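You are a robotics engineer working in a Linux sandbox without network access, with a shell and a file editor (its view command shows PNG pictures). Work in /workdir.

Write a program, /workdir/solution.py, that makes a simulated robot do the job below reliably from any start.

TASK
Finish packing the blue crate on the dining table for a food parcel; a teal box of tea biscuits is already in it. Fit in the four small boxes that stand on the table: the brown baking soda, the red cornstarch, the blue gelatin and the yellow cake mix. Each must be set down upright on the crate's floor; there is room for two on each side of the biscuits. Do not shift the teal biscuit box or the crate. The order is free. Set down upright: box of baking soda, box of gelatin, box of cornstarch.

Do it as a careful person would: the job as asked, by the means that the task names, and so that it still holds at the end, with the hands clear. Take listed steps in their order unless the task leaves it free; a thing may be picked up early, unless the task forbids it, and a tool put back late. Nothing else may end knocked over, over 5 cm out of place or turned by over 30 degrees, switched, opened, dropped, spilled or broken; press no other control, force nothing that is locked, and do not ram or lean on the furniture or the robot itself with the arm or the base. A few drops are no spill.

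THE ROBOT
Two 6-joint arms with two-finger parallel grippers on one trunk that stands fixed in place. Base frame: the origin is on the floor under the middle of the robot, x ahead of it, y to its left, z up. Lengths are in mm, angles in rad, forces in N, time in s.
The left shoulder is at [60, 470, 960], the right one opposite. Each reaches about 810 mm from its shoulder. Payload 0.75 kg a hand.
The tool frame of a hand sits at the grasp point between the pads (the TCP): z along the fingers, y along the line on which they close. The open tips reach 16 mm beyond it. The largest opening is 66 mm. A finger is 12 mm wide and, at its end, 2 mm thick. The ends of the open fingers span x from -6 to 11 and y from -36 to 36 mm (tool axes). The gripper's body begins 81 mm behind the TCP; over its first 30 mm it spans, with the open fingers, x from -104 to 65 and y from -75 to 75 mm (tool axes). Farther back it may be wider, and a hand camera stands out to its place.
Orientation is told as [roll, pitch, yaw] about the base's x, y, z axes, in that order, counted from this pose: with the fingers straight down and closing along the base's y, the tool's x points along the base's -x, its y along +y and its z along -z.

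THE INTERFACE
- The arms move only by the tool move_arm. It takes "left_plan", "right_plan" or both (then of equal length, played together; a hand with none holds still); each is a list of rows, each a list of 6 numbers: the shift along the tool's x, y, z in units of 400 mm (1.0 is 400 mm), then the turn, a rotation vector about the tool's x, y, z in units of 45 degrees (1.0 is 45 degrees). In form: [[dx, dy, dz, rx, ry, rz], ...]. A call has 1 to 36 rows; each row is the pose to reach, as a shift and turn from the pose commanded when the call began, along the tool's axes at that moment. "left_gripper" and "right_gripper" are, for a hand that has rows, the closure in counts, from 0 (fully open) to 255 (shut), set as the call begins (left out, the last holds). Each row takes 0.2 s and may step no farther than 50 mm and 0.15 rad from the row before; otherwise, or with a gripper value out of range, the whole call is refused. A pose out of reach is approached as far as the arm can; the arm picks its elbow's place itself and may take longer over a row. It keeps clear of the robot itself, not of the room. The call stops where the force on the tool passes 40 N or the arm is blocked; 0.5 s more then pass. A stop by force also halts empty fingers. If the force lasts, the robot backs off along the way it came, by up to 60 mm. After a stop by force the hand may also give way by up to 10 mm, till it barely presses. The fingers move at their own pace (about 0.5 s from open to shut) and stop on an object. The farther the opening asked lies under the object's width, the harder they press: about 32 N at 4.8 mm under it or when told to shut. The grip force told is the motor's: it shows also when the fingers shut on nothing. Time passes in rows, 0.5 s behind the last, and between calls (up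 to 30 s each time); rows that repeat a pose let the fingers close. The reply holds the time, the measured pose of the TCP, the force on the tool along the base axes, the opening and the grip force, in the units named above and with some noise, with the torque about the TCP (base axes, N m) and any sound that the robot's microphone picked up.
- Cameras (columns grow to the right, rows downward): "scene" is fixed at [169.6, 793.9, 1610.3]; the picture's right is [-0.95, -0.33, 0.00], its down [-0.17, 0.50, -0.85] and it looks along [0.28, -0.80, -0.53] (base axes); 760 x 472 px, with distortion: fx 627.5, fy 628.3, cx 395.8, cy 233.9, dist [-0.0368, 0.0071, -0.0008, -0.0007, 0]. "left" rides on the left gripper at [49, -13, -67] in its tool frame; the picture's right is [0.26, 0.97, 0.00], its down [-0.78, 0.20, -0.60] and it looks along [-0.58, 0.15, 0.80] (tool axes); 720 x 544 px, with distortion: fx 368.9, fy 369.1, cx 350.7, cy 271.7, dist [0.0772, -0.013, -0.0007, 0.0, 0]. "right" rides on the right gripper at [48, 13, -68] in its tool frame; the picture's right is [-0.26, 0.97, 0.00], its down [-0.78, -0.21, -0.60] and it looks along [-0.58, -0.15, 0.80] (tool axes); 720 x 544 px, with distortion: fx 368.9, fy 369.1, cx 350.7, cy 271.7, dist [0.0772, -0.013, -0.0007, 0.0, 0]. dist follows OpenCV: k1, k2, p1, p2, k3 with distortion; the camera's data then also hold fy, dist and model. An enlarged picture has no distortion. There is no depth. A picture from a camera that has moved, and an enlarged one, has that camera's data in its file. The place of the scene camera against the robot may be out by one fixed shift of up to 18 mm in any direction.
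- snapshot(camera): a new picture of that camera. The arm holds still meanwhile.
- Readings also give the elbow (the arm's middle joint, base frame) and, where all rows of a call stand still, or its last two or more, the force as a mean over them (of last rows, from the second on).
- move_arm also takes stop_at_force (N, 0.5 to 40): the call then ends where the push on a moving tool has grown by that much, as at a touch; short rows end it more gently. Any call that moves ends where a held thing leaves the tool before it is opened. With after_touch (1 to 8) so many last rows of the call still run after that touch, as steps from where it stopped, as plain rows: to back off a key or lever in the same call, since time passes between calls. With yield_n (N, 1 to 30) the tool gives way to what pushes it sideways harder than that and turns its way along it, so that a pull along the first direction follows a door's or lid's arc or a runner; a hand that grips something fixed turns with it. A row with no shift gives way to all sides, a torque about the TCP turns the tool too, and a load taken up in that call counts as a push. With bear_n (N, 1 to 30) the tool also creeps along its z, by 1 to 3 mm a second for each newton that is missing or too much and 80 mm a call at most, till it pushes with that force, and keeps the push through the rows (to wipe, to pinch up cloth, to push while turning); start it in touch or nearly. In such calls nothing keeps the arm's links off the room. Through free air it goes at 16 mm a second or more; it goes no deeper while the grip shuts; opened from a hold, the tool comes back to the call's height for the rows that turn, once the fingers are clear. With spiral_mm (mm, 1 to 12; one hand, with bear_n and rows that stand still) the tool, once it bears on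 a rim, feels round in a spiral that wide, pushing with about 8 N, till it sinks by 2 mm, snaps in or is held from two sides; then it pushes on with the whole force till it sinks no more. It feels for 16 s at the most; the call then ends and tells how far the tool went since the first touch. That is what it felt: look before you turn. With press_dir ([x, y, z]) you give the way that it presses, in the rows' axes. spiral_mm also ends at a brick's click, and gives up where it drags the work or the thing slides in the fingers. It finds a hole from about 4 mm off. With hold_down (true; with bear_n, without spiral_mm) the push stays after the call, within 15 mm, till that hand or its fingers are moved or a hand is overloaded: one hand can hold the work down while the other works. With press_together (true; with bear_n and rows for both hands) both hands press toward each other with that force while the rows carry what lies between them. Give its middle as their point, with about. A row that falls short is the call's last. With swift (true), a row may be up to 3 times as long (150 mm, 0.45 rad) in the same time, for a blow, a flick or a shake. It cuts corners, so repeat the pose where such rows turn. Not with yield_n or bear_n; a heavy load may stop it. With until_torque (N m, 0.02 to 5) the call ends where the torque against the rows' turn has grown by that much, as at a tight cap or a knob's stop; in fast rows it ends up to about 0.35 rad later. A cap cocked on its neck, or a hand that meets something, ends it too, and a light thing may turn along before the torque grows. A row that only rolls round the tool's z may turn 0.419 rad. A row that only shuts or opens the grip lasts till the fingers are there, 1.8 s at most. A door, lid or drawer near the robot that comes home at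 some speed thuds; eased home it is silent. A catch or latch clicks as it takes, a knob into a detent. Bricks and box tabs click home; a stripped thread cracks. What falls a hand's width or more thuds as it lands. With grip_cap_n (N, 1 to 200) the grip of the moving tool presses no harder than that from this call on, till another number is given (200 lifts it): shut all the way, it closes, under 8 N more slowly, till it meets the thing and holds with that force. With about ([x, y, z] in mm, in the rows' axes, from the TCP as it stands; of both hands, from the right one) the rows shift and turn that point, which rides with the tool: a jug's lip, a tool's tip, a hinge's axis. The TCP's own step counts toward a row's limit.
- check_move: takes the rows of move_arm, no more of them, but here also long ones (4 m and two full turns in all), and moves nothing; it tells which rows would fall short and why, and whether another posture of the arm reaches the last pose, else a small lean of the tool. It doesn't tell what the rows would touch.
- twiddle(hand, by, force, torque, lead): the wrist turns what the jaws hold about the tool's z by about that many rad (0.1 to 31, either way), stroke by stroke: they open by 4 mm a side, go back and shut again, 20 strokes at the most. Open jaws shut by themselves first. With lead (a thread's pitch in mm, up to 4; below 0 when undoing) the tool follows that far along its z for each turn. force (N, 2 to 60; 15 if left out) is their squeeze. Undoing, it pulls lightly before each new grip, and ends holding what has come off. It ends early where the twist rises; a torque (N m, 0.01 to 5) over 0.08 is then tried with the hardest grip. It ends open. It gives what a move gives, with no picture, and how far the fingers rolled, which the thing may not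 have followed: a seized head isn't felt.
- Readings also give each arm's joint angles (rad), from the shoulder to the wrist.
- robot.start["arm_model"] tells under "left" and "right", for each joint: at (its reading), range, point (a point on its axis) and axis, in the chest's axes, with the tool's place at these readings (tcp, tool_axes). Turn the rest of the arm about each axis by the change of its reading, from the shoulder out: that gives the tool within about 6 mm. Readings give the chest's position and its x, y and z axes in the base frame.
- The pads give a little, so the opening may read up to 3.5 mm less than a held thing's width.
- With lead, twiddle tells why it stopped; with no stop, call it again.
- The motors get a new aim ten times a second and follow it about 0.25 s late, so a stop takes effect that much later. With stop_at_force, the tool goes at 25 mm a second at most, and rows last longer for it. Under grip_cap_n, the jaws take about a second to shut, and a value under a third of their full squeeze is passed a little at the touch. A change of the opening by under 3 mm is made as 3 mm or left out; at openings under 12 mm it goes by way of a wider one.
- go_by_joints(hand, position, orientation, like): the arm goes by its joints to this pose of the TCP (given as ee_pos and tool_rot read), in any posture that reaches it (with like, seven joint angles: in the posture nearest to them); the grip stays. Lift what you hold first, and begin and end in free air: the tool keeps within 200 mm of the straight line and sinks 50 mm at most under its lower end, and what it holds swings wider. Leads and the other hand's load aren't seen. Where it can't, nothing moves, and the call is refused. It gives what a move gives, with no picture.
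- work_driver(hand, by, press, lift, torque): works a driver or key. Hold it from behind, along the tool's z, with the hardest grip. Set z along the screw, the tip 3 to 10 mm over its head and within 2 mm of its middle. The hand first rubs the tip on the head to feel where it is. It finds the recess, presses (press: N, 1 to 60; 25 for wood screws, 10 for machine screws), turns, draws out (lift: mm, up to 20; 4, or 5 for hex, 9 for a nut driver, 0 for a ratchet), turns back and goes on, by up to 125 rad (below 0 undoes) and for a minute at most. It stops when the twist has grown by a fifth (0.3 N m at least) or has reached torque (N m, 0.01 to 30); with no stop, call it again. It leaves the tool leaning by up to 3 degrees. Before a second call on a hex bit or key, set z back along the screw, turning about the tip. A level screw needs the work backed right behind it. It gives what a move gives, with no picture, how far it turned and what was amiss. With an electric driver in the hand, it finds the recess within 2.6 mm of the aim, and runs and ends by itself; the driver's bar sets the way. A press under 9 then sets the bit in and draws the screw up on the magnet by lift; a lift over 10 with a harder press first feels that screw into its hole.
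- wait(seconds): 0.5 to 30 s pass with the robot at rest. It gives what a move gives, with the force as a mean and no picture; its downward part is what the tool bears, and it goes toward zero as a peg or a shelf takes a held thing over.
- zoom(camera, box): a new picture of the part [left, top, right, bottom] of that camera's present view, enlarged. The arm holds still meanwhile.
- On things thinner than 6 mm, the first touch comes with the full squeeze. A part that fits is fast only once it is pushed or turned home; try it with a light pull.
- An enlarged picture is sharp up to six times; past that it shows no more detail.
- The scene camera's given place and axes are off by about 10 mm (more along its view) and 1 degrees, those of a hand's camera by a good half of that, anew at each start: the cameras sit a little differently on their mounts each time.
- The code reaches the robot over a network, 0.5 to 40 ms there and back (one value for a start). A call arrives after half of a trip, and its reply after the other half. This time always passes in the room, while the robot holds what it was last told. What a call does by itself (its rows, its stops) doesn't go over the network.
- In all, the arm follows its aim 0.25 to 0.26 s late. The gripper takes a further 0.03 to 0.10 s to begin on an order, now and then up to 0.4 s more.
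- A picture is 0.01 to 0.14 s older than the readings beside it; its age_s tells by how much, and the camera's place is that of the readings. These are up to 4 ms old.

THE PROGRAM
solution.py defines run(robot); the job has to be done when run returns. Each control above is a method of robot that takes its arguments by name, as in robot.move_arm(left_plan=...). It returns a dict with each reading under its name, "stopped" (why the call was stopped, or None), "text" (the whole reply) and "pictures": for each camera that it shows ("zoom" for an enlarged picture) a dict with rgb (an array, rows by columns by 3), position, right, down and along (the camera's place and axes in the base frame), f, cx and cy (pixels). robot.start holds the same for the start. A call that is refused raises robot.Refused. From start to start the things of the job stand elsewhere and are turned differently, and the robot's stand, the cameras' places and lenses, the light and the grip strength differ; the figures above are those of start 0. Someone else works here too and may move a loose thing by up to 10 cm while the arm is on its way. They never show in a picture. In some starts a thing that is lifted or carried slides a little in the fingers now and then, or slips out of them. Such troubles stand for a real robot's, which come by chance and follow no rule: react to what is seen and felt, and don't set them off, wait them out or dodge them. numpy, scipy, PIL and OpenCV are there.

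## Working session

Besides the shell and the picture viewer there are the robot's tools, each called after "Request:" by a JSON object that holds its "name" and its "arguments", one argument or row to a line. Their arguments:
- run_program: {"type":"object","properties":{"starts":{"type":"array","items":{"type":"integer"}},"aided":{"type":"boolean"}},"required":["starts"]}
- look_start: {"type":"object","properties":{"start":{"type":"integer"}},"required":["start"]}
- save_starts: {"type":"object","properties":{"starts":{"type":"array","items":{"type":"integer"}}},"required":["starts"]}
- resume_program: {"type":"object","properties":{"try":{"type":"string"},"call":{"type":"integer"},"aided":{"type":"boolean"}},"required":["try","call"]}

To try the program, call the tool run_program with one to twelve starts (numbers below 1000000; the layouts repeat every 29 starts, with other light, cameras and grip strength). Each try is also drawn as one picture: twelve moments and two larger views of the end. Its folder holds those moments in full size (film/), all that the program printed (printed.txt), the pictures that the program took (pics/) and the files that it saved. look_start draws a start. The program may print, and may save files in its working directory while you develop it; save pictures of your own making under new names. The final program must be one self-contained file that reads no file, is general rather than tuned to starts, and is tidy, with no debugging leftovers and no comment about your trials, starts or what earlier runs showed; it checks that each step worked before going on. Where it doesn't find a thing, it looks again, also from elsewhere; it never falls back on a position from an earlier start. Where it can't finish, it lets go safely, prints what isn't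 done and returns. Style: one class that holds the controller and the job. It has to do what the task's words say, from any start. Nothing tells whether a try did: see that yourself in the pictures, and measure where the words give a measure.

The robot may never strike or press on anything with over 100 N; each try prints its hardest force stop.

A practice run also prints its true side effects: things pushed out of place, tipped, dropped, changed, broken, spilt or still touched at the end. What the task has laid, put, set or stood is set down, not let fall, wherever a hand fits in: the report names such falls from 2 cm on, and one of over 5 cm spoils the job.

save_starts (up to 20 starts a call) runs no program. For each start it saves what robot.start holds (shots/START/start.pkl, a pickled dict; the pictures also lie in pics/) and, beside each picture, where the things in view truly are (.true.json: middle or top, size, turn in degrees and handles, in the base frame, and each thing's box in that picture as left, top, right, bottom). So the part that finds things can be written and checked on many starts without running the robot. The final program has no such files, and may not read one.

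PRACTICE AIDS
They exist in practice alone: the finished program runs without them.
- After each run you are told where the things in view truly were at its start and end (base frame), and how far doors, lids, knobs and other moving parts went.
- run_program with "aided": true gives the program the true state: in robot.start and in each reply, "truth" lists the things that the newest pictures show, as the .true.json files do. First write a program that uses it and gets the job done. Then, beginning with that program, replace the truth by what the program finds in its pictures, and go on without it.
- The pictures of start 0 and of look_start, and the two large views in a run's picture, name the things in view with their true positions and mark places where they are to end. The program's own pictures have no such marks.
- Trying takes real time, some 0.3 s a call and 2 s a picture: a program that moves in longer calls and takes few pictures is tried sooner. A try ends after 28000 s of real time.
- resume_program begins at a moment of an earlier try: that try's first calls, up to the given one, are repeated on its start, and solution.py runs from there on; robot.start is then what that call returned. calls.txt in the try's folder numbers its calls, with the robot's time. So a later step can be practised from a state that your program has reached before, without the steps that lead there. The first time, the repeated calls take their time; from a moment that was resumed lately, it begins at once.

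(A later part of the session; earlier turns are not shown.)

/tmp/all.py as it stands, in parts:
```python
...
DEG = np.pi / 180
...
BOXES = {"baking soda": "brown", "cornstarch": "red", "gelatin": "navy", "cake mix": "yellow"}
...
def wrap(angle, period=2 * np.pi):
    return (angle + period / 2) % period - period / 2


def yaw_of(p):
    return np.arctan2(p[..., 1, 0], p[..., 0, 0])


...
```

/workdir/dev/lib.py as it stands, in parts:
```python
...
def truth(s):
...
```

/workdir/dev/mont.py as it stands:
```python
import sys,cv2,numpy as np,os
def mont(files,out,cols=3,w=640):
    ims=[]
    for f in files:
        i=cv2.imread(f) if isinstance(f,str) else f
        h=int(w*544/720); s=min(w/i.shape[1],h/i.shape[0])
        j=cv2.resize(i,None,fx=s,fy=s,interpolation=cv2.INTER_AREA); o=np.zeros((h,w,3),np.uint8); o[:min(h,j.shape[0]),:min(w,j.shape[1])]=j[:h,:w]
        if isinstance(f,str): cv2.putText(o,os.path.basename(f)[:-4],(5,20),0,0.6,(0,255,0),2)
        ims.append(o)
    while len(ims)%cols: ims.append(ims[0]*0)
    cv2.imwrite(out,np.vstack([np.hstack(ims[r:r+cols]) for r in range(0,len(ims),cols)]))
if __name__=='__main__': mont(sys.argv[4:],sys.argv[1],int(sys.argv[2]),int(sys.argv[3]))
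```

```bash
cd /workdir && cat src/b_vision.py; cat dev/logger.py dev/build.py dev/lib.py dev/t_plan.py
```

```text
# ---------------------------------------------------------------------------------------------------------------------
# Edge models and their fit to pictures


def edge_samples(start, end, side_a, side_b, radius=0.0, spacing=6.0):
    """Points along an edge.  A side is (normal of its face, direction from the edge into it, colour, extent)."""
    start, end = np.array(start, float), np.array(end, float)
    count = max(2, round(np.linalg.norm(end - start) / spacing))
    sides = [np.r_[n, d, COLOUR_NAMES.index(colour), extent] for n, d, colour, extent in (side_a, side_b)]
    return [np.r_[start + (end - start) * (k + 0.5) / count, unit(end - start), radius, sides[0], sides[1]]
            for k in range(count)]


def edge_model(samples):
    rows = np.array(samples)
    sides = rows[:, 7:].reshape(-1, 2, 8)
    return Record(point=rows[:, :3], along=rows[:, 3:6], radius=rows[:, 6], normal=sides[..., :3],
                  inward=sides[..., 3:6], colour=sides[..., 6].astype(int), extent=sides[..., 7])


def box_model(colour):
    """A small box: coloured top and bands, an oval and a pale panel on the faces, a pale panel on the narrow sides."""
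    x, y, z = BOX
    band, foot, side_band = z - 35.0, z - 95.2, z - 28.0
    out = []
    for s in (-1, 1):
        face, side = s * EY, s * EX
        out += edge_samples((-x, s * y, z), (x, s * y, z), (EZ, -face, colour, 45), (face, -EZ, colour, 20))
        out += edge_samples((s * x, -y, z), (s * x, y, z), (EZ, -side, colour, 85), (side, -EZ, colour, 28))
        out += edge_samples((-x, s * y, -z), (x, s * y, -z), (-EZ, -face, colour, 45), (face, EZ, colour, 40))
        out += edge_samples((s * x, -y, -z), (s * x, y, -z), (-EZ, -side, colour, 85), (side, EZ, "pale", 15))
        for level, up in ((band, EZ), (foot, -EZ)):
            out += edge_samples((-x, s * y, level), (x, s * y, level), (face, up, colour, 12), (face, -up, "pale", 15))
        out += edge_samples((s * x, -y, side_band), (s * x, y, side_band),
                            (side, EZ, colour, 28), (side, -EZ, "pale", 15), spacing=4.5)
        for t in (-1, 1):
            for high, low, on_face, on_side in ((z, side_band, colour, colour), (band, foot, "pale", "pale"),
                                                (foot, -z, colour, "pale")):
                out += edge_samples((t * x, s * y, high), (t * x, s * y, low),
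                                    (face, -t * EX, on_face, 85), (t * EX, -face, on_side, 45))
        for a in np.arange(16) * np.pi / 8:
            outward = unit(np.array([np.cos(a) / 25.5, 0, np.sin(a) / 11.9]))
            point = np.array([25.5 * np.cos(a), s * y, z - 16.8 + 11.9 * np.sin(a)])
            along = np.cross(EY, outward) * 0.01
            out += edge_samples(point - along, point + along, (face, outward, colour, 7), (face, -outward, "pale", 9))[:1]
    return edge_model(out)


def crate_model():
    """The rounded rim, the rounded upright corners and the foot of the walls."""
    x, y, z = CRATE
    r, bend = WALL / 2, 10.0
    out = []
    for s in (-1, 1):
        for normal, across, along, length in ((s * EX, x, EY, y), (s * EY, y, EX, x)):
            run = along * (length - bend)
            rim, foot = normal * (across - r) + EZ * (z - r), normal * across - EZ * z
            out += edge_samples(rim - run, rim + run, (normal, -EZ, "blue", 100), (-normal, -EZ, "blue", 100), r, 8)
            out += edge_samples(foot - run, foot + run, (normal, EZ, "blue", 100), (-EZ, -normal, "blue", 100), 0, 10)
        for t in (-1, 1):
            axis = np.array([s * (x - bend), t * (y - bend), 0])
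            out += edge_samples(axis - EZ * (z - 5), axis + EZ * (z - 5),
                                (s * EX, -t * EY, "blue", 200), (t * EY, -s * EX, "blue", 200), bend, 8)
    return edge_model(out)


def biscuit_model():
    """The top and the upper part of the upright edges; the pale labels begin just under the top."""
    x, y, z = BISCUITS
    out = []
    for s in (-1, 1):
        out += edge_samples((s * x, -y, z), (s * x, y, z), (EZ, -s * EX, "teal", 45), (s * EX, -EZ, "any", 4))
        out += edge_samples((-x, s * y, z), (x, s * y, z), (EZ, -s * EY, "teal", 150), (s * EY, -EZ, "any", 70))
        for t in (-1, 1):
            out += edge_samples((s * x, t * y, z), (s * x, t * y, 0),
                                (s * EX, -t * EY, "teal", 9), (t * EY, -s * EX, "any", 45))
    return edge_model(out)


FINGER_OUTLINE = np.array([(8.0, 0.2, 16.3), (7.9, 3.1, 16), (21.6, 30.3, -50), (-20, 30, -75), (-32, 8.5, -70),
                           (-1.7, 0.1, 16.3)])


def finger_model(width):
    """The outline of both fingers in the tool's frame."""
    out, slant = [], np.array([0.6, 0.0, -0.8])
    for s in (-1, 1):
        for start, end, normal, inward, spacing in (((8.1, 3.6, 14.8), (16.2, 19.6, -24), EX, -EX, 2.5),
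                                                    ((7.0, 0.2, 16.3), (-0.7, 0.1, 16.3), slant, s * EY, 1.5),
                                                    ((-2.1, 0.2, 15.1), (-16, 4, -24), slant, s * EY, 2.5)):
            start, end = (np.array([start, end]) + EY * width / 2) * (1, s, 1)
            out += edge_samples(start, end, (normal, inward, "dark", 20), (-normal, inward, "dark", 20), 0, spacing)
    return edge_model(out)


def hsv_of(rgb):
    flat = np.ascontiguousarray(rgb, np.float32).reshape(-1, 1, 3) / 255
    return cv2.cvtColor(flat, cv2.COLOR_RGB2HSV).reshape(rgb.shape)


def colour_match(hsv, colour):
    """From 0 to 1: how well each pixel agrees with a colour (its index, or an array of them)."""
    hue, tolerance, s_low, s_high, v_low, v_high = np.moveaxis(COLOUR_TABLE[colour], -1, 0)
    h, s, v = np.moveaxis(hsv, -1, 0)
    off_hue = np.maximum(np.abs(wrap(h - hue, 360)) - tolerance, 0) / (2 + 0.12 / (s * v + 0.01) ** 2)
    off_s = np.maximum(np.maximum(s_low - s, s - s_high), 0) / 0.08
    off_v = np.maximum(np.maximum(v_low - v, v - v_high), 0) / 0.10
    return 1 / (1 + off_hue ** 2 + off_s ** 2 + off_v ** 2)


def contrast(a, b):
    """The step between two colours, relative to their brightness; a change of tint counts more than one of light."""
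    d = a - b
    light, red, blue = d.mean(-1), d[..., 0] - d[..., 1], (d[..., 0] + d[..., 1]) / 2 - d[..., 2]
    return np.sqrt(light ** 2 + 1.5 * red ** 2 + blue ** 2) / (60 + (a + b).mean(-1) / 2)


def make_view(picture):
    """A picture without its distortion, with the camera's given pose."""
    f, cx, cy = (float(picture[key]) for key in ("f", "cx", "cy"))
    image = np.ascontiguousarray(picture["rgb"], np.float32)
    height, width = image.shape[:2]
    usable = np.zeros((height, width), np.uint8)
    usable[3:-3, 3:-3] = 1
    if picture.get("dist") is not None:
        given = np.array([[f, 0, cx], [0, picture.get("fy", f), cy], [0, 0, 1]])
        plain = np.array([[f, 0, cx], [0, f, cy], [0, 0, 1]])
        maps = cv2.initUndistortRectifyMap(given, np.array(picture["dist"], float), None, plain, (width, height),
                                           cv2.CV_32FC1)
        image, usable = cv2.remap(image, *maps, cv2.INTER_LINEAR), cv2.remap(usable, *maps, cv2.INTER_NEAREST)
    axes = Rotation.from_matrix(np.array([picture["right"], picture["down"], picture["along"]], float).T).as_matrix()
    return Record(image=image, usable=usable, f=f, centre=np.array([cx, cy]), given=pose(axes, picture["position"]),
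                  maps=None)


def project(view, points):
    return points[..., :2] * (view.f / np.maximum(points[..., 2:], 1.0)) + view.centre


def pixel_at(image, pixels):
    """Nearest pixels; those outside the picture take its border."""
    column = np.clip(pixels[..., 0] + 0.5, 0, image.shape[1] - 1).astype(np.intp)
    row = np.clip(pixels[..., 1] + 0.5, 0, image.shape[0] - 1).astype(np.intp)
    return image[row, column]


def behind_blocks(eye, points, blocks):
    """Which points are hidden from the eye by any of the blocks, each a (pose, half size)."""
    hidden = np.zeros(points.shape[:-1], bool)
    for place, half in blocks:
        start = (eye - place[:3, 3]) @ place[:3, :3]
        ray = (points - eye) @ place[:3, :3] + 1e-9
        one, two = (-half - start) / ray, (half - start) / ray
        enter, leave = np.minimum(one, two).max(-1), np.maximum(one, two).min(-1)
        hidden |= (enter < leave) & (leave > 0) & (enter < 1)
    return hidden


def behind_balls(eye, points, balls):
    """Which points are hidden from the eye by any of the balls, each a row of centre and radius."""
    ray, centre = unit(points - eye), balls[:, :3] - eye
    along = ray @ centre.T
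    near = (centre ** 2).sum(-1) - along ** 2 < balls[:, 3] ** 2
    return (near & (along > 0) & (along < np.linalg.norm(points - eye, axis=-1)[:, None])).any(-1)


def visible_edges(view, model, relative, hidden):
    """The model's samples as the camera should see them with the body at this pose in the camera's frame."""
    rotation, eye = relative[:3, :3], inverse(relative)[:3, 3]
    ray = unit(model.point - eye)
    facing = -(model.normal * ray[:, None]).sum(-1) > 0
    first = np.where(facing[:, 0], 0, 1)
    index = np.arange(len(first))
    across = unit(np.cross(ray, model.along))
    across *= -np.sign((across * model.inward[index, first]).sum(-1, keepdims=True))
    point = model.point + across * model.radius[:, None]
    seen = carry(relative, point)
    scale = view.f / np.maximum(seen[:, 2], 1.0)
    pixel = project(view, seen)
    along = project(view, seen + model.along @ rotation.T) - pixel
    normal = unit(along[:, ::-1] * (1, -1))
    normal *= np.sign((normal * (project(view, seen + across @ rotation.T) - pixel)).sum(-1, keepdims=True))
    width = np.abs((model.inward * across[:, None]).sum(-1)) * model.extent * scale[:, None]
    both = facing.all(-1)
    keep = facing.any(-1) & (seen[:, 2] > 15) & ~(both & (model.radius > 0)) & ~(both & (width.min(-1) < 3.0))
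    keep &= (pixel_at(view.usable, pixel) > 0) & (np.linalg.norm(along, axis=-1) > 0.25 * scale)
    keep[keep] = ~hidden(point[keep], eye)
    inner = np.where(width[index, first] > 4.0, model.colour[index, first], ANY)
    outer = np.where(both & (width[:, 1] > 4.0), model.colour[:, 1], ANY)
    pull = np.c_[normal, -(normal * (pixel - view.centre)).sum(-1) / view.f] * scale[:, None] @ rotation
    jacobian = np.c_[pull, np.cross(point, pull)]
    return Record(pixel=pixel[keep], normal=normal[keep], inner=inner[keep], outer=outer[keep], outline=~both[keep],
                  jacobian=jacobian[keep], scale=scale[keep])


def edge_candidates(view, edges, reach, count=6):
    """For each sample, the offsets along its normal of the likeliest steps in the picture, and their weights."""
    offsets = np.arange(-reach - 4, reach + 5)
    along = edges.normal[:, ::-1] * (1, -1)
    line = edges.pixel[:, None] + offsets[:, None] * edges.normal[:, None]
    profile = sum(cv2.remap(view.image, (line + k * along[:, None]).astype(np.float32), None, cv2.INTER_LINEAR,
                            borderMode=cv2.BORDER_REPLICATE) for k in (-2, -1, 0, 1, 2)) / 5
    step = contrast(profile[:, 2:], profile[:, :-2])
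    before, middle, after = step[:, 2:-4], step[:, 3:-3], step[:, 4:-2]
    inside, outside = (profile[:, 1:-7] + profile[:, 2:-6]) / 2, (profile[:, 6:-2] + profile[:, 7:-1]) / 2
    inner, outer = edges.inner[:, None], edges.outer[:, None]
    hsv_outside = hsv_of(outside)
    weight = middle ** 2 / (middle ** 2 + 0.08 ** 2)
    weight *= colour_match(hsv_of(inside), inner) * colour_match(hsv_outside, outer)
    weight *= 1 - 0.5 * colour_match(hsv_outside, inner) * (edges.outline[:, None] & (inner != ANY))
    paler = ((outer == PALE) * 1 - (inner == PALE)) * ((inner != ANY) & (outer != ANY))
    weight *= np.where(paler * (outside.min(-1) - inside.min(-1)) < 0, 0.1, 1.0)
    weight *= (middle >= before) & (middle > after) & (middle > 0.035) & (pixel_at(view.usable, line[:, 4:-4]) > 0)
    place = offsets[4:-4] + 0.5 * (before - after) / np.minimum(before + after - 2 * middle, -1e-6)
    best = np.argsort(-weight, axis=1)[:, :count]
    place, weight = np.take_along_axis(place, best, 1), np.take_along_axis(weight, best, 1)
    return np.where(weight > 0, place, 0.0), weight


def align_edges(edges, place, weight, offset, spread, starts, blur):
    """The step of the body's pose that best lays its edges on the candidates, by annealing from several starts.

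    The pose is offset from its prediction already, and spread is the covariance of that prediction.
    """
    jacobian, information = edges.jacobian, np.linalg.inv(spread)
    sharp = np.hypot(0.9, 0.35 * edges.scale)
    share = 1 / (3.0 * sharp ** 2)
    steps = starts.copy()
    for level in np.r_[np.geomspace(blur, 1.0, 8 if blur > 2 else 2), 1.0, 1.0]:
        width = sharp * level
        miss = place - (steps @ jacobian.T)[..., None]
        fit = weight * np.exp(-0.5 * (miss / width[:, None]) ** 2)
        total = fit.sum(-1)
        trust = total / (total + 0.08)
        pull = (fit * miss).sum(-1) / (total + 1e-9)
        gain = trust * share / level
        normal = (jacobian.T * gain[:, None]) @ jacobian
        slope = (gain * pull) @ jacobian
        cost = (((steps + offset) @ information) * (steps + offset)).sum(-1) / 2 - np.log1p(total / 0.08).sum(-1) / 3
        moved = np.linalg.solve(normal + information, (slope - (steps + offset) @ information)[..., None])[..., 0]
        steps += moved
    k = np.argmin(cost)
    return Record(step=steps[k], normal=normal[k], slope=slope[k] - normal[k] @ moved[k], support=trust[k].mean(),
                  evidence=-cost[k], count=len(place))


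def fit_body(view, model, predicted, spread, hidden, rng):
    """Fit a body in one picture.  Gives its pose in the camera's frame and the fit's normal equations, or None."""
    relative, result = predicted, None
    for stage in range(4):
        edges = visible_edges(view, model, relative, hidden)
        if len(edges.pixel) < 10:
            return None
        doubt = np.percentile(np.sqrt(((edges.jacobian @ spread) * edges.jacobian).sum(-1)), 80)
        margin = 3 + np.median(edges.scale)
        if stage == 0:
            latitude = doubt / np.median(edges.scale)
            reach, blur = min(3.5 * doubt + margin, 110), np.clip(0.4 * doubt, 1.5, 9)
            starts = rng.multivariate_normal(np.zeros(6), spread * 1.7, int(np.clip(5 * doubt, 6, 60)))
            starts[0] = 0
        else:
            reach, blur = margin + (min(doubt, 12) if stage == 1 else 0), 3.0 if stage == 1 and doubt > 3 else 1.3
            starts = np.zeros((1, 6))
        place, weight = edge_candidates(view, edges, int(reach) + 1)
        result = align_edges(edges, place, weight, pose_step(inverse(predicted) @ relative), spread, starts, blur)
        relative = relative @ step_pose(result.step)
        if stage and np.abs(edges.jacobian @ result.step).max() < 0.5:
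            break
    result.relative, result.latitude = relative, latitude
    return result


def blank_out(mask, view, points):
    """Clear the part of a mask that these points in the camera's frame cover."""
    if points[:, 2].min() > 5:
        outline = cv2.convexHull(np.round(project(view, points)).astype(np.int32))
        cv2.fillConvexPoly(mask, outline, 0)
        cv2.polylines(mask, [outline], True, 0, 5)


def pair_scores(view, camera, unexplained, models, attitude, spots, depth):
    """How well pairs of pixels across a body's edges agree with it, for each of its colourings and at each spot."""
    if view.maps is None:
        view.smooth = cv2.GaussianBlur(view.image, (0, 0), 1.0)
        hsv = hsv_of(view.smooth)
        view.maps = np.stack([colour_match(hsv, k) * view.usable for k in range(len(COLOURS))], -1)
    model, some = models[0], slice(3, None, 7)
    point, normal, inward = (part[some] @ attitude.T for part in (model.point, model.normal, model.inward))
    colour = np.array([each.colour[some] for each in models])
    printed = (normal[:, 0] * normal[:, 1]).sum(-1) > 0.9
    across = unit(inward[:, 0] + inward[:, 1] * ~printed[:, None]) * np.minimum(depth, model.extent[some].min(-1))[:, None]
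    facing = np.einsum("nk,pik->npi", camera[:3, 3] - spots, normal) > (normal * point[:, None]).sum(-1)
    spot, pair = np.nonzero(np.where(printed, facing[..., 0], facing[..., 0] != facing[..., 1]))
    middle = carry(inverse(camera), spots)[spot]
    flat = []
    for probe in (point + across, point - across):
        pixel = project(view, middle + (probe @ camera[:3, :3])[pair])
        height, width = view.usable.shape
        flat.append(np.clip(pixel[:, 1], 0, height - 1).astype(int) * width + np.clip(pixel[:, 0], 0, width - 1).astype(int))
    step = contrast(*(view.smooth.reshape(-1, 3)[index] for index in flat)) ** 2
    step = step / (step + 0.15 ** 2) * (middle[:, 2] > 60) * unexplained.ravel()[flat[0]]
    inside, outside = (index * len(COLOURS) for index in flat)
    maps, side, printed = view.maps.ravel(), 1 - facing[spot, pair, 0], printed[pair]
    scores = []
    for colours in colour:
        inner = colours[pair, side]
        beyond = np.where(printed, maps[outside + colours[pair, 1]], (1 - 0.6 * maps[outside + inner]) * maps[outside + ANY])
        scores.append(np.bincount(spot, step * maps[inside + inner] * beyond, len(spots)))
    return np.array(scores)


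def best_poses(scores, attitudes, spots, count, apart):
    """The poses at the highest peaks of scores over attitudes and spots."""
    height, found = scores.max(0), []
    while len(found) < count and height.max() > 0:
        k = np.argmax(height)
        found.append(pose(attitudes[np.argmax(scores[:, k])], spots[k]))
        height[np.linalg.norm(spots - spots[k], axis=-1) < apart] = 0
    return found


def grid(middle, reach, spacing):
    """Points around a middle, at its height."""
    x, y = np.meshgrid(*(np.arange(-r, r + 1.0, spacing) for r in reach))
    return middle + np.c_[x.ravel(), y.ravel(), np.zeros(x.size)]
import pickle, time, traceback
np.set_printoptions(precision=1,suppress=True,linewidth=220)
class Spy:
    def __init__(s,robot,out):
        s.r=robot; s.start=robot.start; s.Refused=robot.Refused; s.calls=[]; s.out=out; s.truth={}; s.n=0; s.note(robot.start,'start',{})
    def note(s,r,name,kw):
        s.calls.append((name,kw,{k:({c:{a:b for a,b in p.items() if a!='rgb'} for c,p in v.items()} if k=='pictures' else v) for k,v in r.items()}))
        for t in r.get('truth') or []:
            n='crate' if 'crate' in t['name'] else 'biscuits' if 'biscuit' in t['name'] else t['name'][7:]
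            if 'yaw' in t: s.truth[n]=t
        extra=[l for l in r.get('text','').split('\n') if l and not l.startswith(('left','right','chest','time_s','truth','stop'))]
        if name not in('start','zoom','snapshot') and (r.get('stopped') or extra): print('   !!',s.n,name,r.get('stopped'),extra,file=s.out)
    def __getattr__(s,name):
        def call(**kw):
            r=getattr(s.r,name)(**kw); s.n+=1; s.note(r,name,kw); return r
        return call
class Logged(Packer):
    deep=0
    def log(s,*a): print('%3d'%s.robot.n,*a,file=s.robot.out,flush=True)
    def view_of(s,c,p):
        s.deep+=1; v=super().view_of(c,p); s.deep-=1; v.n=s.robot.n; s.fresh=getattr(s,'fresh',[])+[v]; return v
    def measure(s,v,n,search=None):
        f=super().measure(v,n,search)
        s.fits=getattr(s,'fits',[])+(['%s:%.2f/%d'%(v.camera[0],f.support,f.count)] if f else [])
        return f
    def follow(s,n,views,*a,**k):
        s.fits=[]; r=super().follow(n,views,*a,**k); r.fits=s.fits
        if not s.deep and r.due: s.log('   follow',n,*s.fits,s.err(n))
        return r
    def best_of(s,t):
        s.deep+=1; r=super().best_of(t); s.deep-=1; return r
    def adopt(s,r):
        ok=super().adopt(r)
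        if r.due: s.log('   adopt' if ok else '   REJECT',r.name,'merit %.0f'%r.merit,*r.fits,s.err(r.name) if ok else r.place[:3,3])
        return ok
    def err(s,n):
        T=s.robot.truth
        if n not in s.anchor or 'crate' not in s.anchor: return ''
        P=s.where(n); txt='at %s yaw %.0f tilt %.1f'%(P[:3,3],yaw_of(P)/DEG,tilt_of(P)/DEG)
        if n in T and 'crate' in T:
            e=P[:3,3]-T[n]['centre']; ec=s.where('crate')[:3,3]-T['crate']['centre']
            txt+=' ERR %s %.1f'%(e-ec*(n!='crate'),wrap(yaw_of(P)/DEG-T[n]['yaw']+90*(n=='biscuits'),180))
        return txt
    def flush(s):
        for v in getattr(s,'fresh',[]):
            im=v.image[:,:,::-1].clip(0,255).astype(np.uint8).copy()
            for n in s.anchor:
                e=visible_edges(v,MODELS[n],inverse(s.camera(v))@s.where(n,view=v),lambda P,e:np.zeros(len(P),bool))
                for q in e.pixel: cv2.circle(im,tuple((q*16).astype(int)),14,(0,255,0),-1,cv2.LINE_AA,4)
            cv2.imwrite('ov%03d_%s.jpg'%(v.n,v.camera),im,[cv2.IMWRITE_JPEG_QUALITY,80])
        s.fresh=[]
    def drive(s,hand,path,*a,**k):
        if 'crate' in s.anchor: s.flush()
        try: super().drive(hand,path,*a,**k)
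        finally:
            g=tool_at(hand,path[-1]); A=s.arms[hand]; m=s.miss(hand,g)
            s.log(' drive',hand,len(path),'to',g[:3,3],'miss',m.mean(0),'max %.1f'%np.abs(m).max(),'q',s.true_joints(hand)/DEG,'bias',A.bias/DEG,'F',A.force,'w',A.width)
    def set_fingers(s,hand,w):
        s.flush(); super().set_fingers(hand,w); s.log(' fingers',hand,w,s.arms[hand].width)
    def choose(s,held=None):
        t=time.process_time(); p=super().choose(held)
        if p: s.log('CHOOSE','held' if held else '',p.name,p.hand,'lean %.0f'%(np.arccos(min(1,-p.grip[2,2]))/DEG),'from',p.start[:3,3],'%.0f'%(yaw_of(p.start)/DEG),'to',p.end[:3,3],'%.0f'%(yaw_of(p.end)/DEG),'packs',p.packs,'cost %.1f'%p.cost,'%.1fs'%(time.process_time()-t))
        else: s.log('CHOOSE nothing',held)
        return p
    def check_hold(s,n):
        super().check_hold(n); G=inverse(s.in_hand(n)); s.log('  hold',n,'pads',carry(G,PADS[None])[0],'lean %.1f'%(np.arccos(min(1,-G[2,2]))/DEG),'y axis',G[:3,1]/DEG)
    def let_go(s,hand):
        s.log('LET GO',hand,[s.err(n).split('ERR')[0] for n in s.holder]); super().let_go(hand)
_require=require
def run(robot):
    global require
    out=open('log.txt','w'); spy=Spy(robot,out); p=Logged(spy); t=time.time()
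    def require(c,tr):
        if not c: p.log('TROUBLE',tr)
        _require(c,tr)
    try: p.run()
    except Exception: traceback.print_exc(); traceback.print_exc(file=out)
    p.flush(); p.log('END %.0fs cpu %.0fs'%(time.time()-t,time.process_time()),'offsets',*[p.state[PART[h+' joints']]/DEG for h in HANDS])
    pickle.dump(spy.calls,open('calls.pkl','wb')); out.close()
import glob,sys
def text(): return ''.join(open(f).read() for f in sorted(glob.glob('/workdir/src/*.py')))
if __name__=='__main__':
    open('/workdir/solution.py','w').write(text()+''.join('\n'+open(f).read() for f in sys.argv[1:]))
import sys,glob; sys.path.insert(0,'/workdir/dev')
import os; os.environ['OMP_NUM_THREADS']='1'; os.environ['OPENBLAS_NUM_THREADS']='1'
import pickle, json, time
import build; open('/tmp/all.py','w').write(build.text()); exec(compile(build.text(),'/tmp/all.py','exec'))
from mont import mont
cv2.setNumThreads(1)
np.set_printoptions(precision=1,suppress=True,linewidth=200)
def draw(im,view,model,rel,hidden=lambda P,e:np.zeros(len(P),bool),col=(0,255,0),k=1):
    e=visible_edges(view,model,rel,hidden)
    for p,n in zip(e.pixel,e.normal):
        t=n[::-1]*(1,-1)*1.5
        cv2.line(im,tuple((((p-t+.5)*k-.5)*16).astype(int)),tuple((((p+t+.5)*k-.5)*16).astype(int)),col,1,cv2.LINE_AA,4)
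def bgr(view,k=1): return cv2.resize(view.image[:,:,::-1].clip(0,255).astype(np.uint8),None,fx=k,fy=k)
def overlay(p,v,k=1):
    im=bgr(v,k)
    for n in p.anchor: draw(im,v,MODELS[n],inverse(p.camera(v))@p.where(n,view=v),k=k)
    return im
def truth(s):
    th={}
    for ss in (s%29,s%29+29):
      for f in glob.glob(f'/workdir/shots/{ss}/pics/*.true.json'):
        for t in json.load(open(f))['things']:
            n='crate' if 'crate' in t['name'] else 'biscuits' if 'biscuit' in t['name'] else t['name'][7:]
            th[n]=pose(turn(2,(t['yaw']-90*(n=='biscuits'))*DEG),t['centre'])
    th.setdefault('biscuits',shifted(th['crate'],-11*EZ))
    return th
def err(A,B): return np.r_[A[:3,3]-B[:3,3],wrap(yaw_of(A)-yaw_of(B),np.pi)/DEG]
def support_picture(p,v,names,k=1):
    global visible_edges
    im=bgr(v,k); keep=visible_edges; last=[]
    def spy(*a): e=keep(*a); last.append(e); return e
    for n in names:
        globals()['visible_edges']=spy; last.clear(); f=p.measure(v,n); globals()['visible_edges']=keep
        if not f: continue
        e=last[-1]; pl,w=edge_candidates(v,e,6); sh=np.hypot(.9,.35*e.scale)
        tot=(w*np.exp(-.5*((pl-(e.jacobian@f.step)[:,None])/sh[:,None])**2)).sum(-1); tr=tot/(tot+.08)
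        for q,t in zip(e.pixel,tr): cv2.circle(im,tuple((((q+.5)*k-.5)*16).astype(int)),24,(0,int(255*min(1,2*t)),int(255*min(1,2-2*t))),-1,cv2.LINE_AA,4)
        cv2.putText(im,'%.2f/%d'%(f.support,f.count),tuple(np.clip(e.pixel.mean(0)*k,20,600).astype(int)),0,.6,(255,255,255),2)
    return im
from lib import *
class Fake(Packer):
    def send(self,hand,tools,**o):
        arm=self.arms[hand]; self.rows=getattr(self,'rows',0)+len(tools)
        d=pose_step(inverse(np.concatenate([arm.command[None],tools[:-1]]))@tools)
        assert np.linalg.norm(d[:,:3],axis=1).max()<50 and np.linalg.norm(d[:,3:],axis=1).max()<.15
        arm.command=tools[-1]; arm.aim=joints_along(hand,tools,arm.aim)[-1]
        arm.joints=arm.aim-joint_lag(hand,arm.aim,arm.way,bool(self.held_by(hand))); arm.tool=tool_at(hand,arm.joints)
        if hand+'_gripper' in o: arm.width=max(44,66*(1-o[hand+'_gripper']/255))
    def survey(self):
        for n,P in self.th.items(): self.reset(n,resting(1,1),P)
        self.review([])
    def review(self,n):
        for h in HANDS: self.watch(h,self.where('crate')[:3,3])
    def look_at(self,*a): return []
    def confirm(self,*a): pass
    def check_hold(self,*a): pass
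    def choose(self,held=None):
        s=super().choose(held)
        if s and held: self.trace.append('%s %s%.0f>%s(%.0f,%.0f,%.0f) st%.0f/%.0f'%(s.name[:2],s.hand[0].upper(),np.arccos(min(1,-s.grip[2,2]))/DEG,'SLOT' if s.packs else 'tab',*s.end[:2,3],yaw_of(s.end)/DEG,joints_for(s.hand,self.true_tool(s.hand))[1],joints_for(s.hand,s.end@s.grip)[1]))
        if s and not held:
            k=wrap(yaw_of(s.start)-yaw_of(self.where(s.name)),np.pi)/DEG
            if not self.trace: self.trace.append('cost %.1f'%s.cost)
            if abs(k)>1: self.trace.append('SKEW%.0f'%k)
        return s
if __name__=='__main__':
  for s in range(int(sys.argv[1]),29,int(sys.argv[2])):
    d=pickle.load(open(f'../shots/{s}/start.pkl','rb')); t0=time.time()
    p=Fake(Record(start=d,Refused=KeyError)); p.th=truth(s); p.trace=[]; p.run()
    print(s,'%.0fs rows %d'%(time.time()-t0,p.rows),' | '.join(p.trace),flush=True)
```

```bash
cd /workdir/dev && cat > lay.py <<'E'
from lib import *
for s in range(29):
    th=truth(s); c=th['crate']
    print('%2d crate %4.0f %4.0f %4.0f |'%(s,*c[:2,3],yaw_of(c)/DEG),' | '.join('%s %4.0f %4.0f %4.0f'%(n[:2],*th[n][:2,3],wrap(yaw_of(th[n]),np.pi)/DEG) for n in BOXES if n in th))
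E
python lay.py; (python t_plan.py 0 2 > /tmp/p0.txt & python t_plan.py 1 2 > /tmp/p1.txt; wait); cat /tmp/p0.txt /tmp/p1.txt | grep -v '^All' | sort -n | cut -c1-420
```

```text
 0 crate  580 -100    0 | ba  757 -353   51 | co  447 -270    6 | ge  650  120    0 | ca  493   76  -87
 1 crate  580 -100    0 | ba  660 -422    8 | co  472 -318  -90 | ge  593  213    6 | ca  483  165   13
 2 crate  480 -150    0 | ba  452 -390  -90 | co  349 -413   14 | ge  534   96  -16 | ca  400   70    0
 3 crate  530 -100    0 | ba  556 -340    0 | co  460 -424  -86 | ge  635  216  -76 | ca  503   67   86
 4 crate  530    0    0 | ba  720 -262    6 | co  424 -268   -1 | ge  619  215  -82 | ca  476  176   13
 5 crate  530 -150    0 | ba  582 -362  -18 | co  458 -343   50 | ge  600   70    0 | ca  429  112    0
 6 crate  530 -150    0 | ba  600 -370    0 | co  485 -361  -78 | ge  654  154  -52 | ca  402   56    2
 7 crate  530 -150    0 | ba  674 -316  -85 | co  442 -350    0 | ge  581   32  -81 | ca  416   78  -40
 8 crate  530 -100    0 | ba  579 -375  -51 | co  406 -386  -87 | ge  600  120    0 | ca  459  169   84
 9 crate  530 -150    0 | ba  681 -362   19 | co  424 -381   -2 | ge  600   70    0 | ca  427  113  -47
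10 crate  580  -50    0 | ba  650 -270    0 | co  500 -270    0 | ge  686  168  -53 | ca  561  262  -37
11 crate  580  -50    0 | ba  719 -209   -2 | co  500 -270    0 | ge  637  113   80 | ca  517  246   50
12 crate  530 -100    0 | ba  695 -345   19 | co  398 -262  -74 | ge  600  120    0 | ca  450  120    0
13 crate  580   50    0 | ba  586 -280    1 | co  436 -148   82 | ge  693  226  -77 | ca  497  232   87
14 crate  580 -100    0 | ba  698 -317    0 | co  523 -299    5 | ge  685  189    7 | ca  534  121   81
15 crate  530 -100    0 | ba  696 -257   18 | co  481 -359   12 | ge  600  120    0 | ca  501  181  -87
16 crate  530 -150    0 | ba  600 -370    0 | co  459 -419  -82 | ge  558   90  -50 | ca  531    0    4
17 crate  530 -150    0 | ba  685 -327   -6 | co  468 -362   14 | ge  503   12   -9 | ca  402   75  -88
18 crate  580 -100    0 | ba  732 -309  -87 | co  543 -421  -39 | ge  589  252    9 | ca  500  120    0
19 crate  580   50    0 | ba  650 -170    0 | co  549 -228   53 | ge  679  208   40 | ca  556  257  -90
20 crate  530 -150    0 | ba  600 -370    0 | co  428 -404   85 | ge  566  128  -18 | ca  514   50   -5
21 crate  530 -100    0 | ba  599 -276    3 | co  476 -305   45 | ge  569  221  -85 | ca  476  129    0
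22 crate  480 -150    0 | ba  618 -439   75 | co  365 -404  -89 | ge  550   70    0 | ca  414   33   45
23 crate  580  -50    0 | ba  650 -270    0 | co  533 -276  -90 | ge  680  192  -71 | ca  499  263  -42
24 crate  530 -150    0 | ba  607 -403  -42 | co  439 -504    4 | ge  600   70    0 | ca  479  193   -4
25 crate  580 -100    0 | ba  697 -451   85 | co  457 -410  -78 | ge  658  244   -6 | ca  458  122  -89
26 crate  530  -50    0 | ba  638 -276  -41 | co  513 -376   -7 | ge  600  170    0 | ca  450  142    6
27 crate  580 -100    0 | ba  685 -353   89 | co  518 -304    1 | ge  563  232   48 | ca  457  179   17
28 crate  530 -150    0 | ba  560 -499    4 | co  450 -370    0 | ge  582   22   80 | ca  456  171   17
0 4s rows 855 cost 10.0 | ba R72>SLOT(654,-55,0) st572/572 | ca R64>SLOT(654,-160,0) st570/510 | co R15>SLOT(506,-145,0) st410/523 | ge L72>SLOT(506,-40,0) st524/566
Not done: baking soda not packed.
1 9s rows 952 cost 12.1 | ba R45>SLOT(654,-145,0) st462/556 | ca L0>tab(460,140,-90) st542/533 | ca R72>SLOT(654,-55,0) st573/572 | co R15>SLOT(506,-145,0) st444/523 | ge L72>SLOT(506,-40,0) st434/566
2 7s rows 792 cost 10.0 | ca R55>SLOT(554,-105,0) st568/488 | co R0>SLOT(406,-195,0) st329/460 | ba R15>SLOT(554,-195,0) st415/533 | ge L72>SLOT(406,-90,0) st425/579
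3 6s rows 849 cost 9.8 | co R45>SLOT(604,-145,0) st430/516 | ca R64>SLOT(604,-40,0) st554/558 | ba R0>SLOT(456,-145,0) st534/528 | ge L64>SLOT(456,-40,0) st535/550
4 6s rows 868 cost 9.6 | ba R64>SLOT(604,-60,0) st509/543 | ge L64>SLOT(604,45,0) st538/554 | co R30>SLOT(456,-45,0) st350/524 | ca L30>SLOT(456,45,0) st461/524
5 7s rows 937 cost 13.2 | SKEW8 | ca R72>SLOT(604,-105,0) st580/502 | ba R15>SLOT(456,-105,0) st506/514 | ge L45>tab(410,42,-90) st566/452 | ge R30>SLOT(604,-195,0) st550/528 | co R0>SLOT(456,-195,0) st443/499
6 7s rows 888 cost 11.4 | ca R45>SLOT(604,-105,0) st562/542 | ba R15>SLOT(456,-105,0) st516/514 | ge L45>tab(386,42,-90) st547/434 | ge R30>SLOT(604,-195,0) st535/528 | co R0>SLOT(456,-195,0) st461/499
7 8s rows 1049 cost 19.1 | ca L15>tab(410,42,-90) st496/525 | ca R30>SLOT(604,-195,0) st550/528 | SKEW-15 | ba R72>SLOT(604,-105,0) st583/492 | ge L55>tab(410,42,-90) st565/435 | ge R30>SLOT(456,-105,0) st550/477 | co R0>SLOT(456,-195,0) st427/499
8 9s rows 830 cost 10.0 | ba R45>SLOT(604,-145,0) st482/516 | ca R72>SLOT(604,-55,0) st580/539 | co R0>SLOT(456,-145,0) st383/528 | ge L64>SLOT(456,-40,0) st497/550
9 12s rows 1050 cost 13.3 | ca L0>tab(410,66,-90) st534/549 | ca R45>SLOT(604,-105,0) st529/542 | ba R30>SLOT(604,-195,0) st540/528 | ge L45>tab(410,42,-90) st566/452 | ge R30>SLOT(456,-105,0) st550/477 | co R0>SLOT(456,-195,0) st403/499
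10 4s rows 988 cost 15.1 | co R72>SLOT(654,-23,5) st312/583 | ca L30>tab(508,142,-120) st457/561 | ca R55>SLOT(654,-110,5) st591/547 | ge L55>SLOT(506,-5,0) st551/549 | ba R30>SLOT(506,-95,0) st538/516
11 4s rows 1102 cost 19.1 | ca L15>tab(508,142,30) st516/547 | ca R72>SLOT(654,-23,5) st581/583 | ba R55>SLOT(654,-110,5) st559/547 | co R30>SLOT(506,-95,0) st408/516 | SKEW15 | ge L72>SLOT(506,10,0) st580/515
12 6s rows 1008 cost 11.7 | ba R64>SLOT(604,-40,0) st462/558 | ca L0>tab(434,92,-90) st544/546 | ca R45>SLOT(604,-145,0) st564/516 | co R0>SLOT(456,-145,0) st421/528 | ge L64>SLOT(456,-40,0) st497/550
13 5s rows 984 cost 14.9 | ge L72>SLOT(654,23,-5) st590/583 | co R0>tab(460,-142,120) st516/530 | co L55>SLOT(654,110,-5) st563/547 | ba R55>SLOT(506,5,0) st404/549 | ca L30>SLOT(506,95,0) st476/516
14 5s rows 1019 cost 12.2 | ba R45>SLOT(654,-145,0) st520/556 | ca L55>tab(532,92,30) st535/566 | ca R72>SLOT(654,-55,0) st550/572 | co R15>SLOT(506,-145,0) st463/523 | ge L72>SLOT(506,-40,0) st524/566
15 7s rows 958 cost 11.6 | ba R45>SLOT(604,-145,0) st529/516 | ca L0>tab(482,140,-105) st547/549 | ca R64>SLOT(604,-40,0) st568/558 | co R0>SLOT(456,-145,0) st460/528 | ge L64>SLOT(456,-40,0) st497/550
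16 6s rows 924 cost 11.6 | ca R55>SLOT(604,-105,0) st550/523 | ba R30>SLOT(604,-195,0) st462/528 | ge L45>tab(506,42,-105) st490/565 | ge R45>SLOT(456,-105,0) st556/446 | co R0>SLOT(456,-195,0) st426/499
17 4s rows 775 cost 11.1 | ca R30>SLOT(604,-195,0) st572/528 | ge R64>SLOT(604,-90,0) st573/520 | ba R30>SLOT(456,-105,0) st556/477 | co R0>SLOT(456,-195,0) st447/499
18 12s rows 778 cost 1009.4 | ca L15>tab(484,116,-105) st539/544 | ca R55>SLOT(654,-145,0) st569/534 | co R15>SLOT(506,-145,0) st469/523 | ge L72>SLOT(506,-40,0) st414/566
19 3s rows 1040 cost 20.7 | ca L72>SLOT(654,23,-5) st496/583 | SKEW-15 | ge L55>SLOT(654,110,0) st571/545 | co R30>tab(508,-142,120) st469/561 | co L55>SLOT(506,95,0) st591/466 | ba R55>SLOT(506,5,0) st518/549
20 7s rows 948 cost 13.1 | SKEW8 | ca R64>SLOT(604,-210,0) st576/440 | ge L45>tab(506,42,-105) st478/565 | ge R45>SLOT(604,-105,0) st556/542 | ba R15>SLOT(456,-105,0) st516/514 | co R0>SLOT(456,-195,0) st400/499
21 9s rows 1106 cost 11.7 | ca L15>tab(482,92,15) st516/551 | ca R64>SLOT(604,-40,0) st567/558 | ge L64>SLOT(456,-40,0) st497/550 | co R45>SLOT(604,-145,0) st328/516 | ba R15>SLOT(456,-145,0) st540/486
22 9s rows 769 cost 9.9 | co R0>SLOT(406,-195,0) st342/460 | ca R30>SLOT(554,-105,0) st526/543 | ba R15>SLOT(554,-195,0) st561/533 | ge L72>SLOT(406,-90,0) st494/579
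23 6s rows 1057 cost 13.9 | ca L15>tab(508,142,30) st456/547 | ca R72>SLOT(654,-23,5) st581/583 | co R55>SLOT(654,-110,5) st477/547 | ba R30>SLOT(506,-95,0) st538/516 | ge L64>SLOT(506,10,0) st568/527
24 18s rows 1089 cost 13.4 | ca L15>tab(458,66,-90) st477/542 | ca R45>SLOT(604,-105,0) st562/542 | ba R15>SLOT(456,-105,0) st535/514 | ge L45>tab(458,42,-120) st566/562 | ge R30>SLOT(604,-195,0) st558/528 | co R0>SLOT(456,-195,0) st408/499
25 11s rows 840 cost 18.8 | ca R55>SLOT(654,-145,0) st584/534 | SKEW-24 | ba R72>SLOT(654,-55,0) st569/554 | co R15>SLOT(506,-145,0) st423/523 | ge L72>SLOT(506,-40,0) st448/566
26 6s rows 860 cost 10.0 | ba R45>SLOT(604,-95,0) st556/549 | ca L72>SLOT(604,10,0) st398/574 | ge L45>SLOT(456,-5,0) st501/539 | co R15>SLOT(456,-95,0) st435/521
27 10s rows 1043 cost 17.3 | ca L0>tab(460,116,30) st513/547 | ca R55>SLOT(654,-145,0) st562/534 | SKEW-15 | ba R72>SLOT(654,-55,0) st577/562 | co R15>SLOT(506,-145,0) st458/523 | ge L72>SLOT(506,-40,0) st535/566
28 10s rows 885 cost 11.5 | ge R64>SLOT(604,-90,0) st578/520 | ba R15>SLOT(456,-105,0) st469/514 | ca L15>tab(434,42,-105) st486/552 | ca R30>SLOT(604,-195,0) st551/528 | co R0>SLOT(456,-195,0) st429/499
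```

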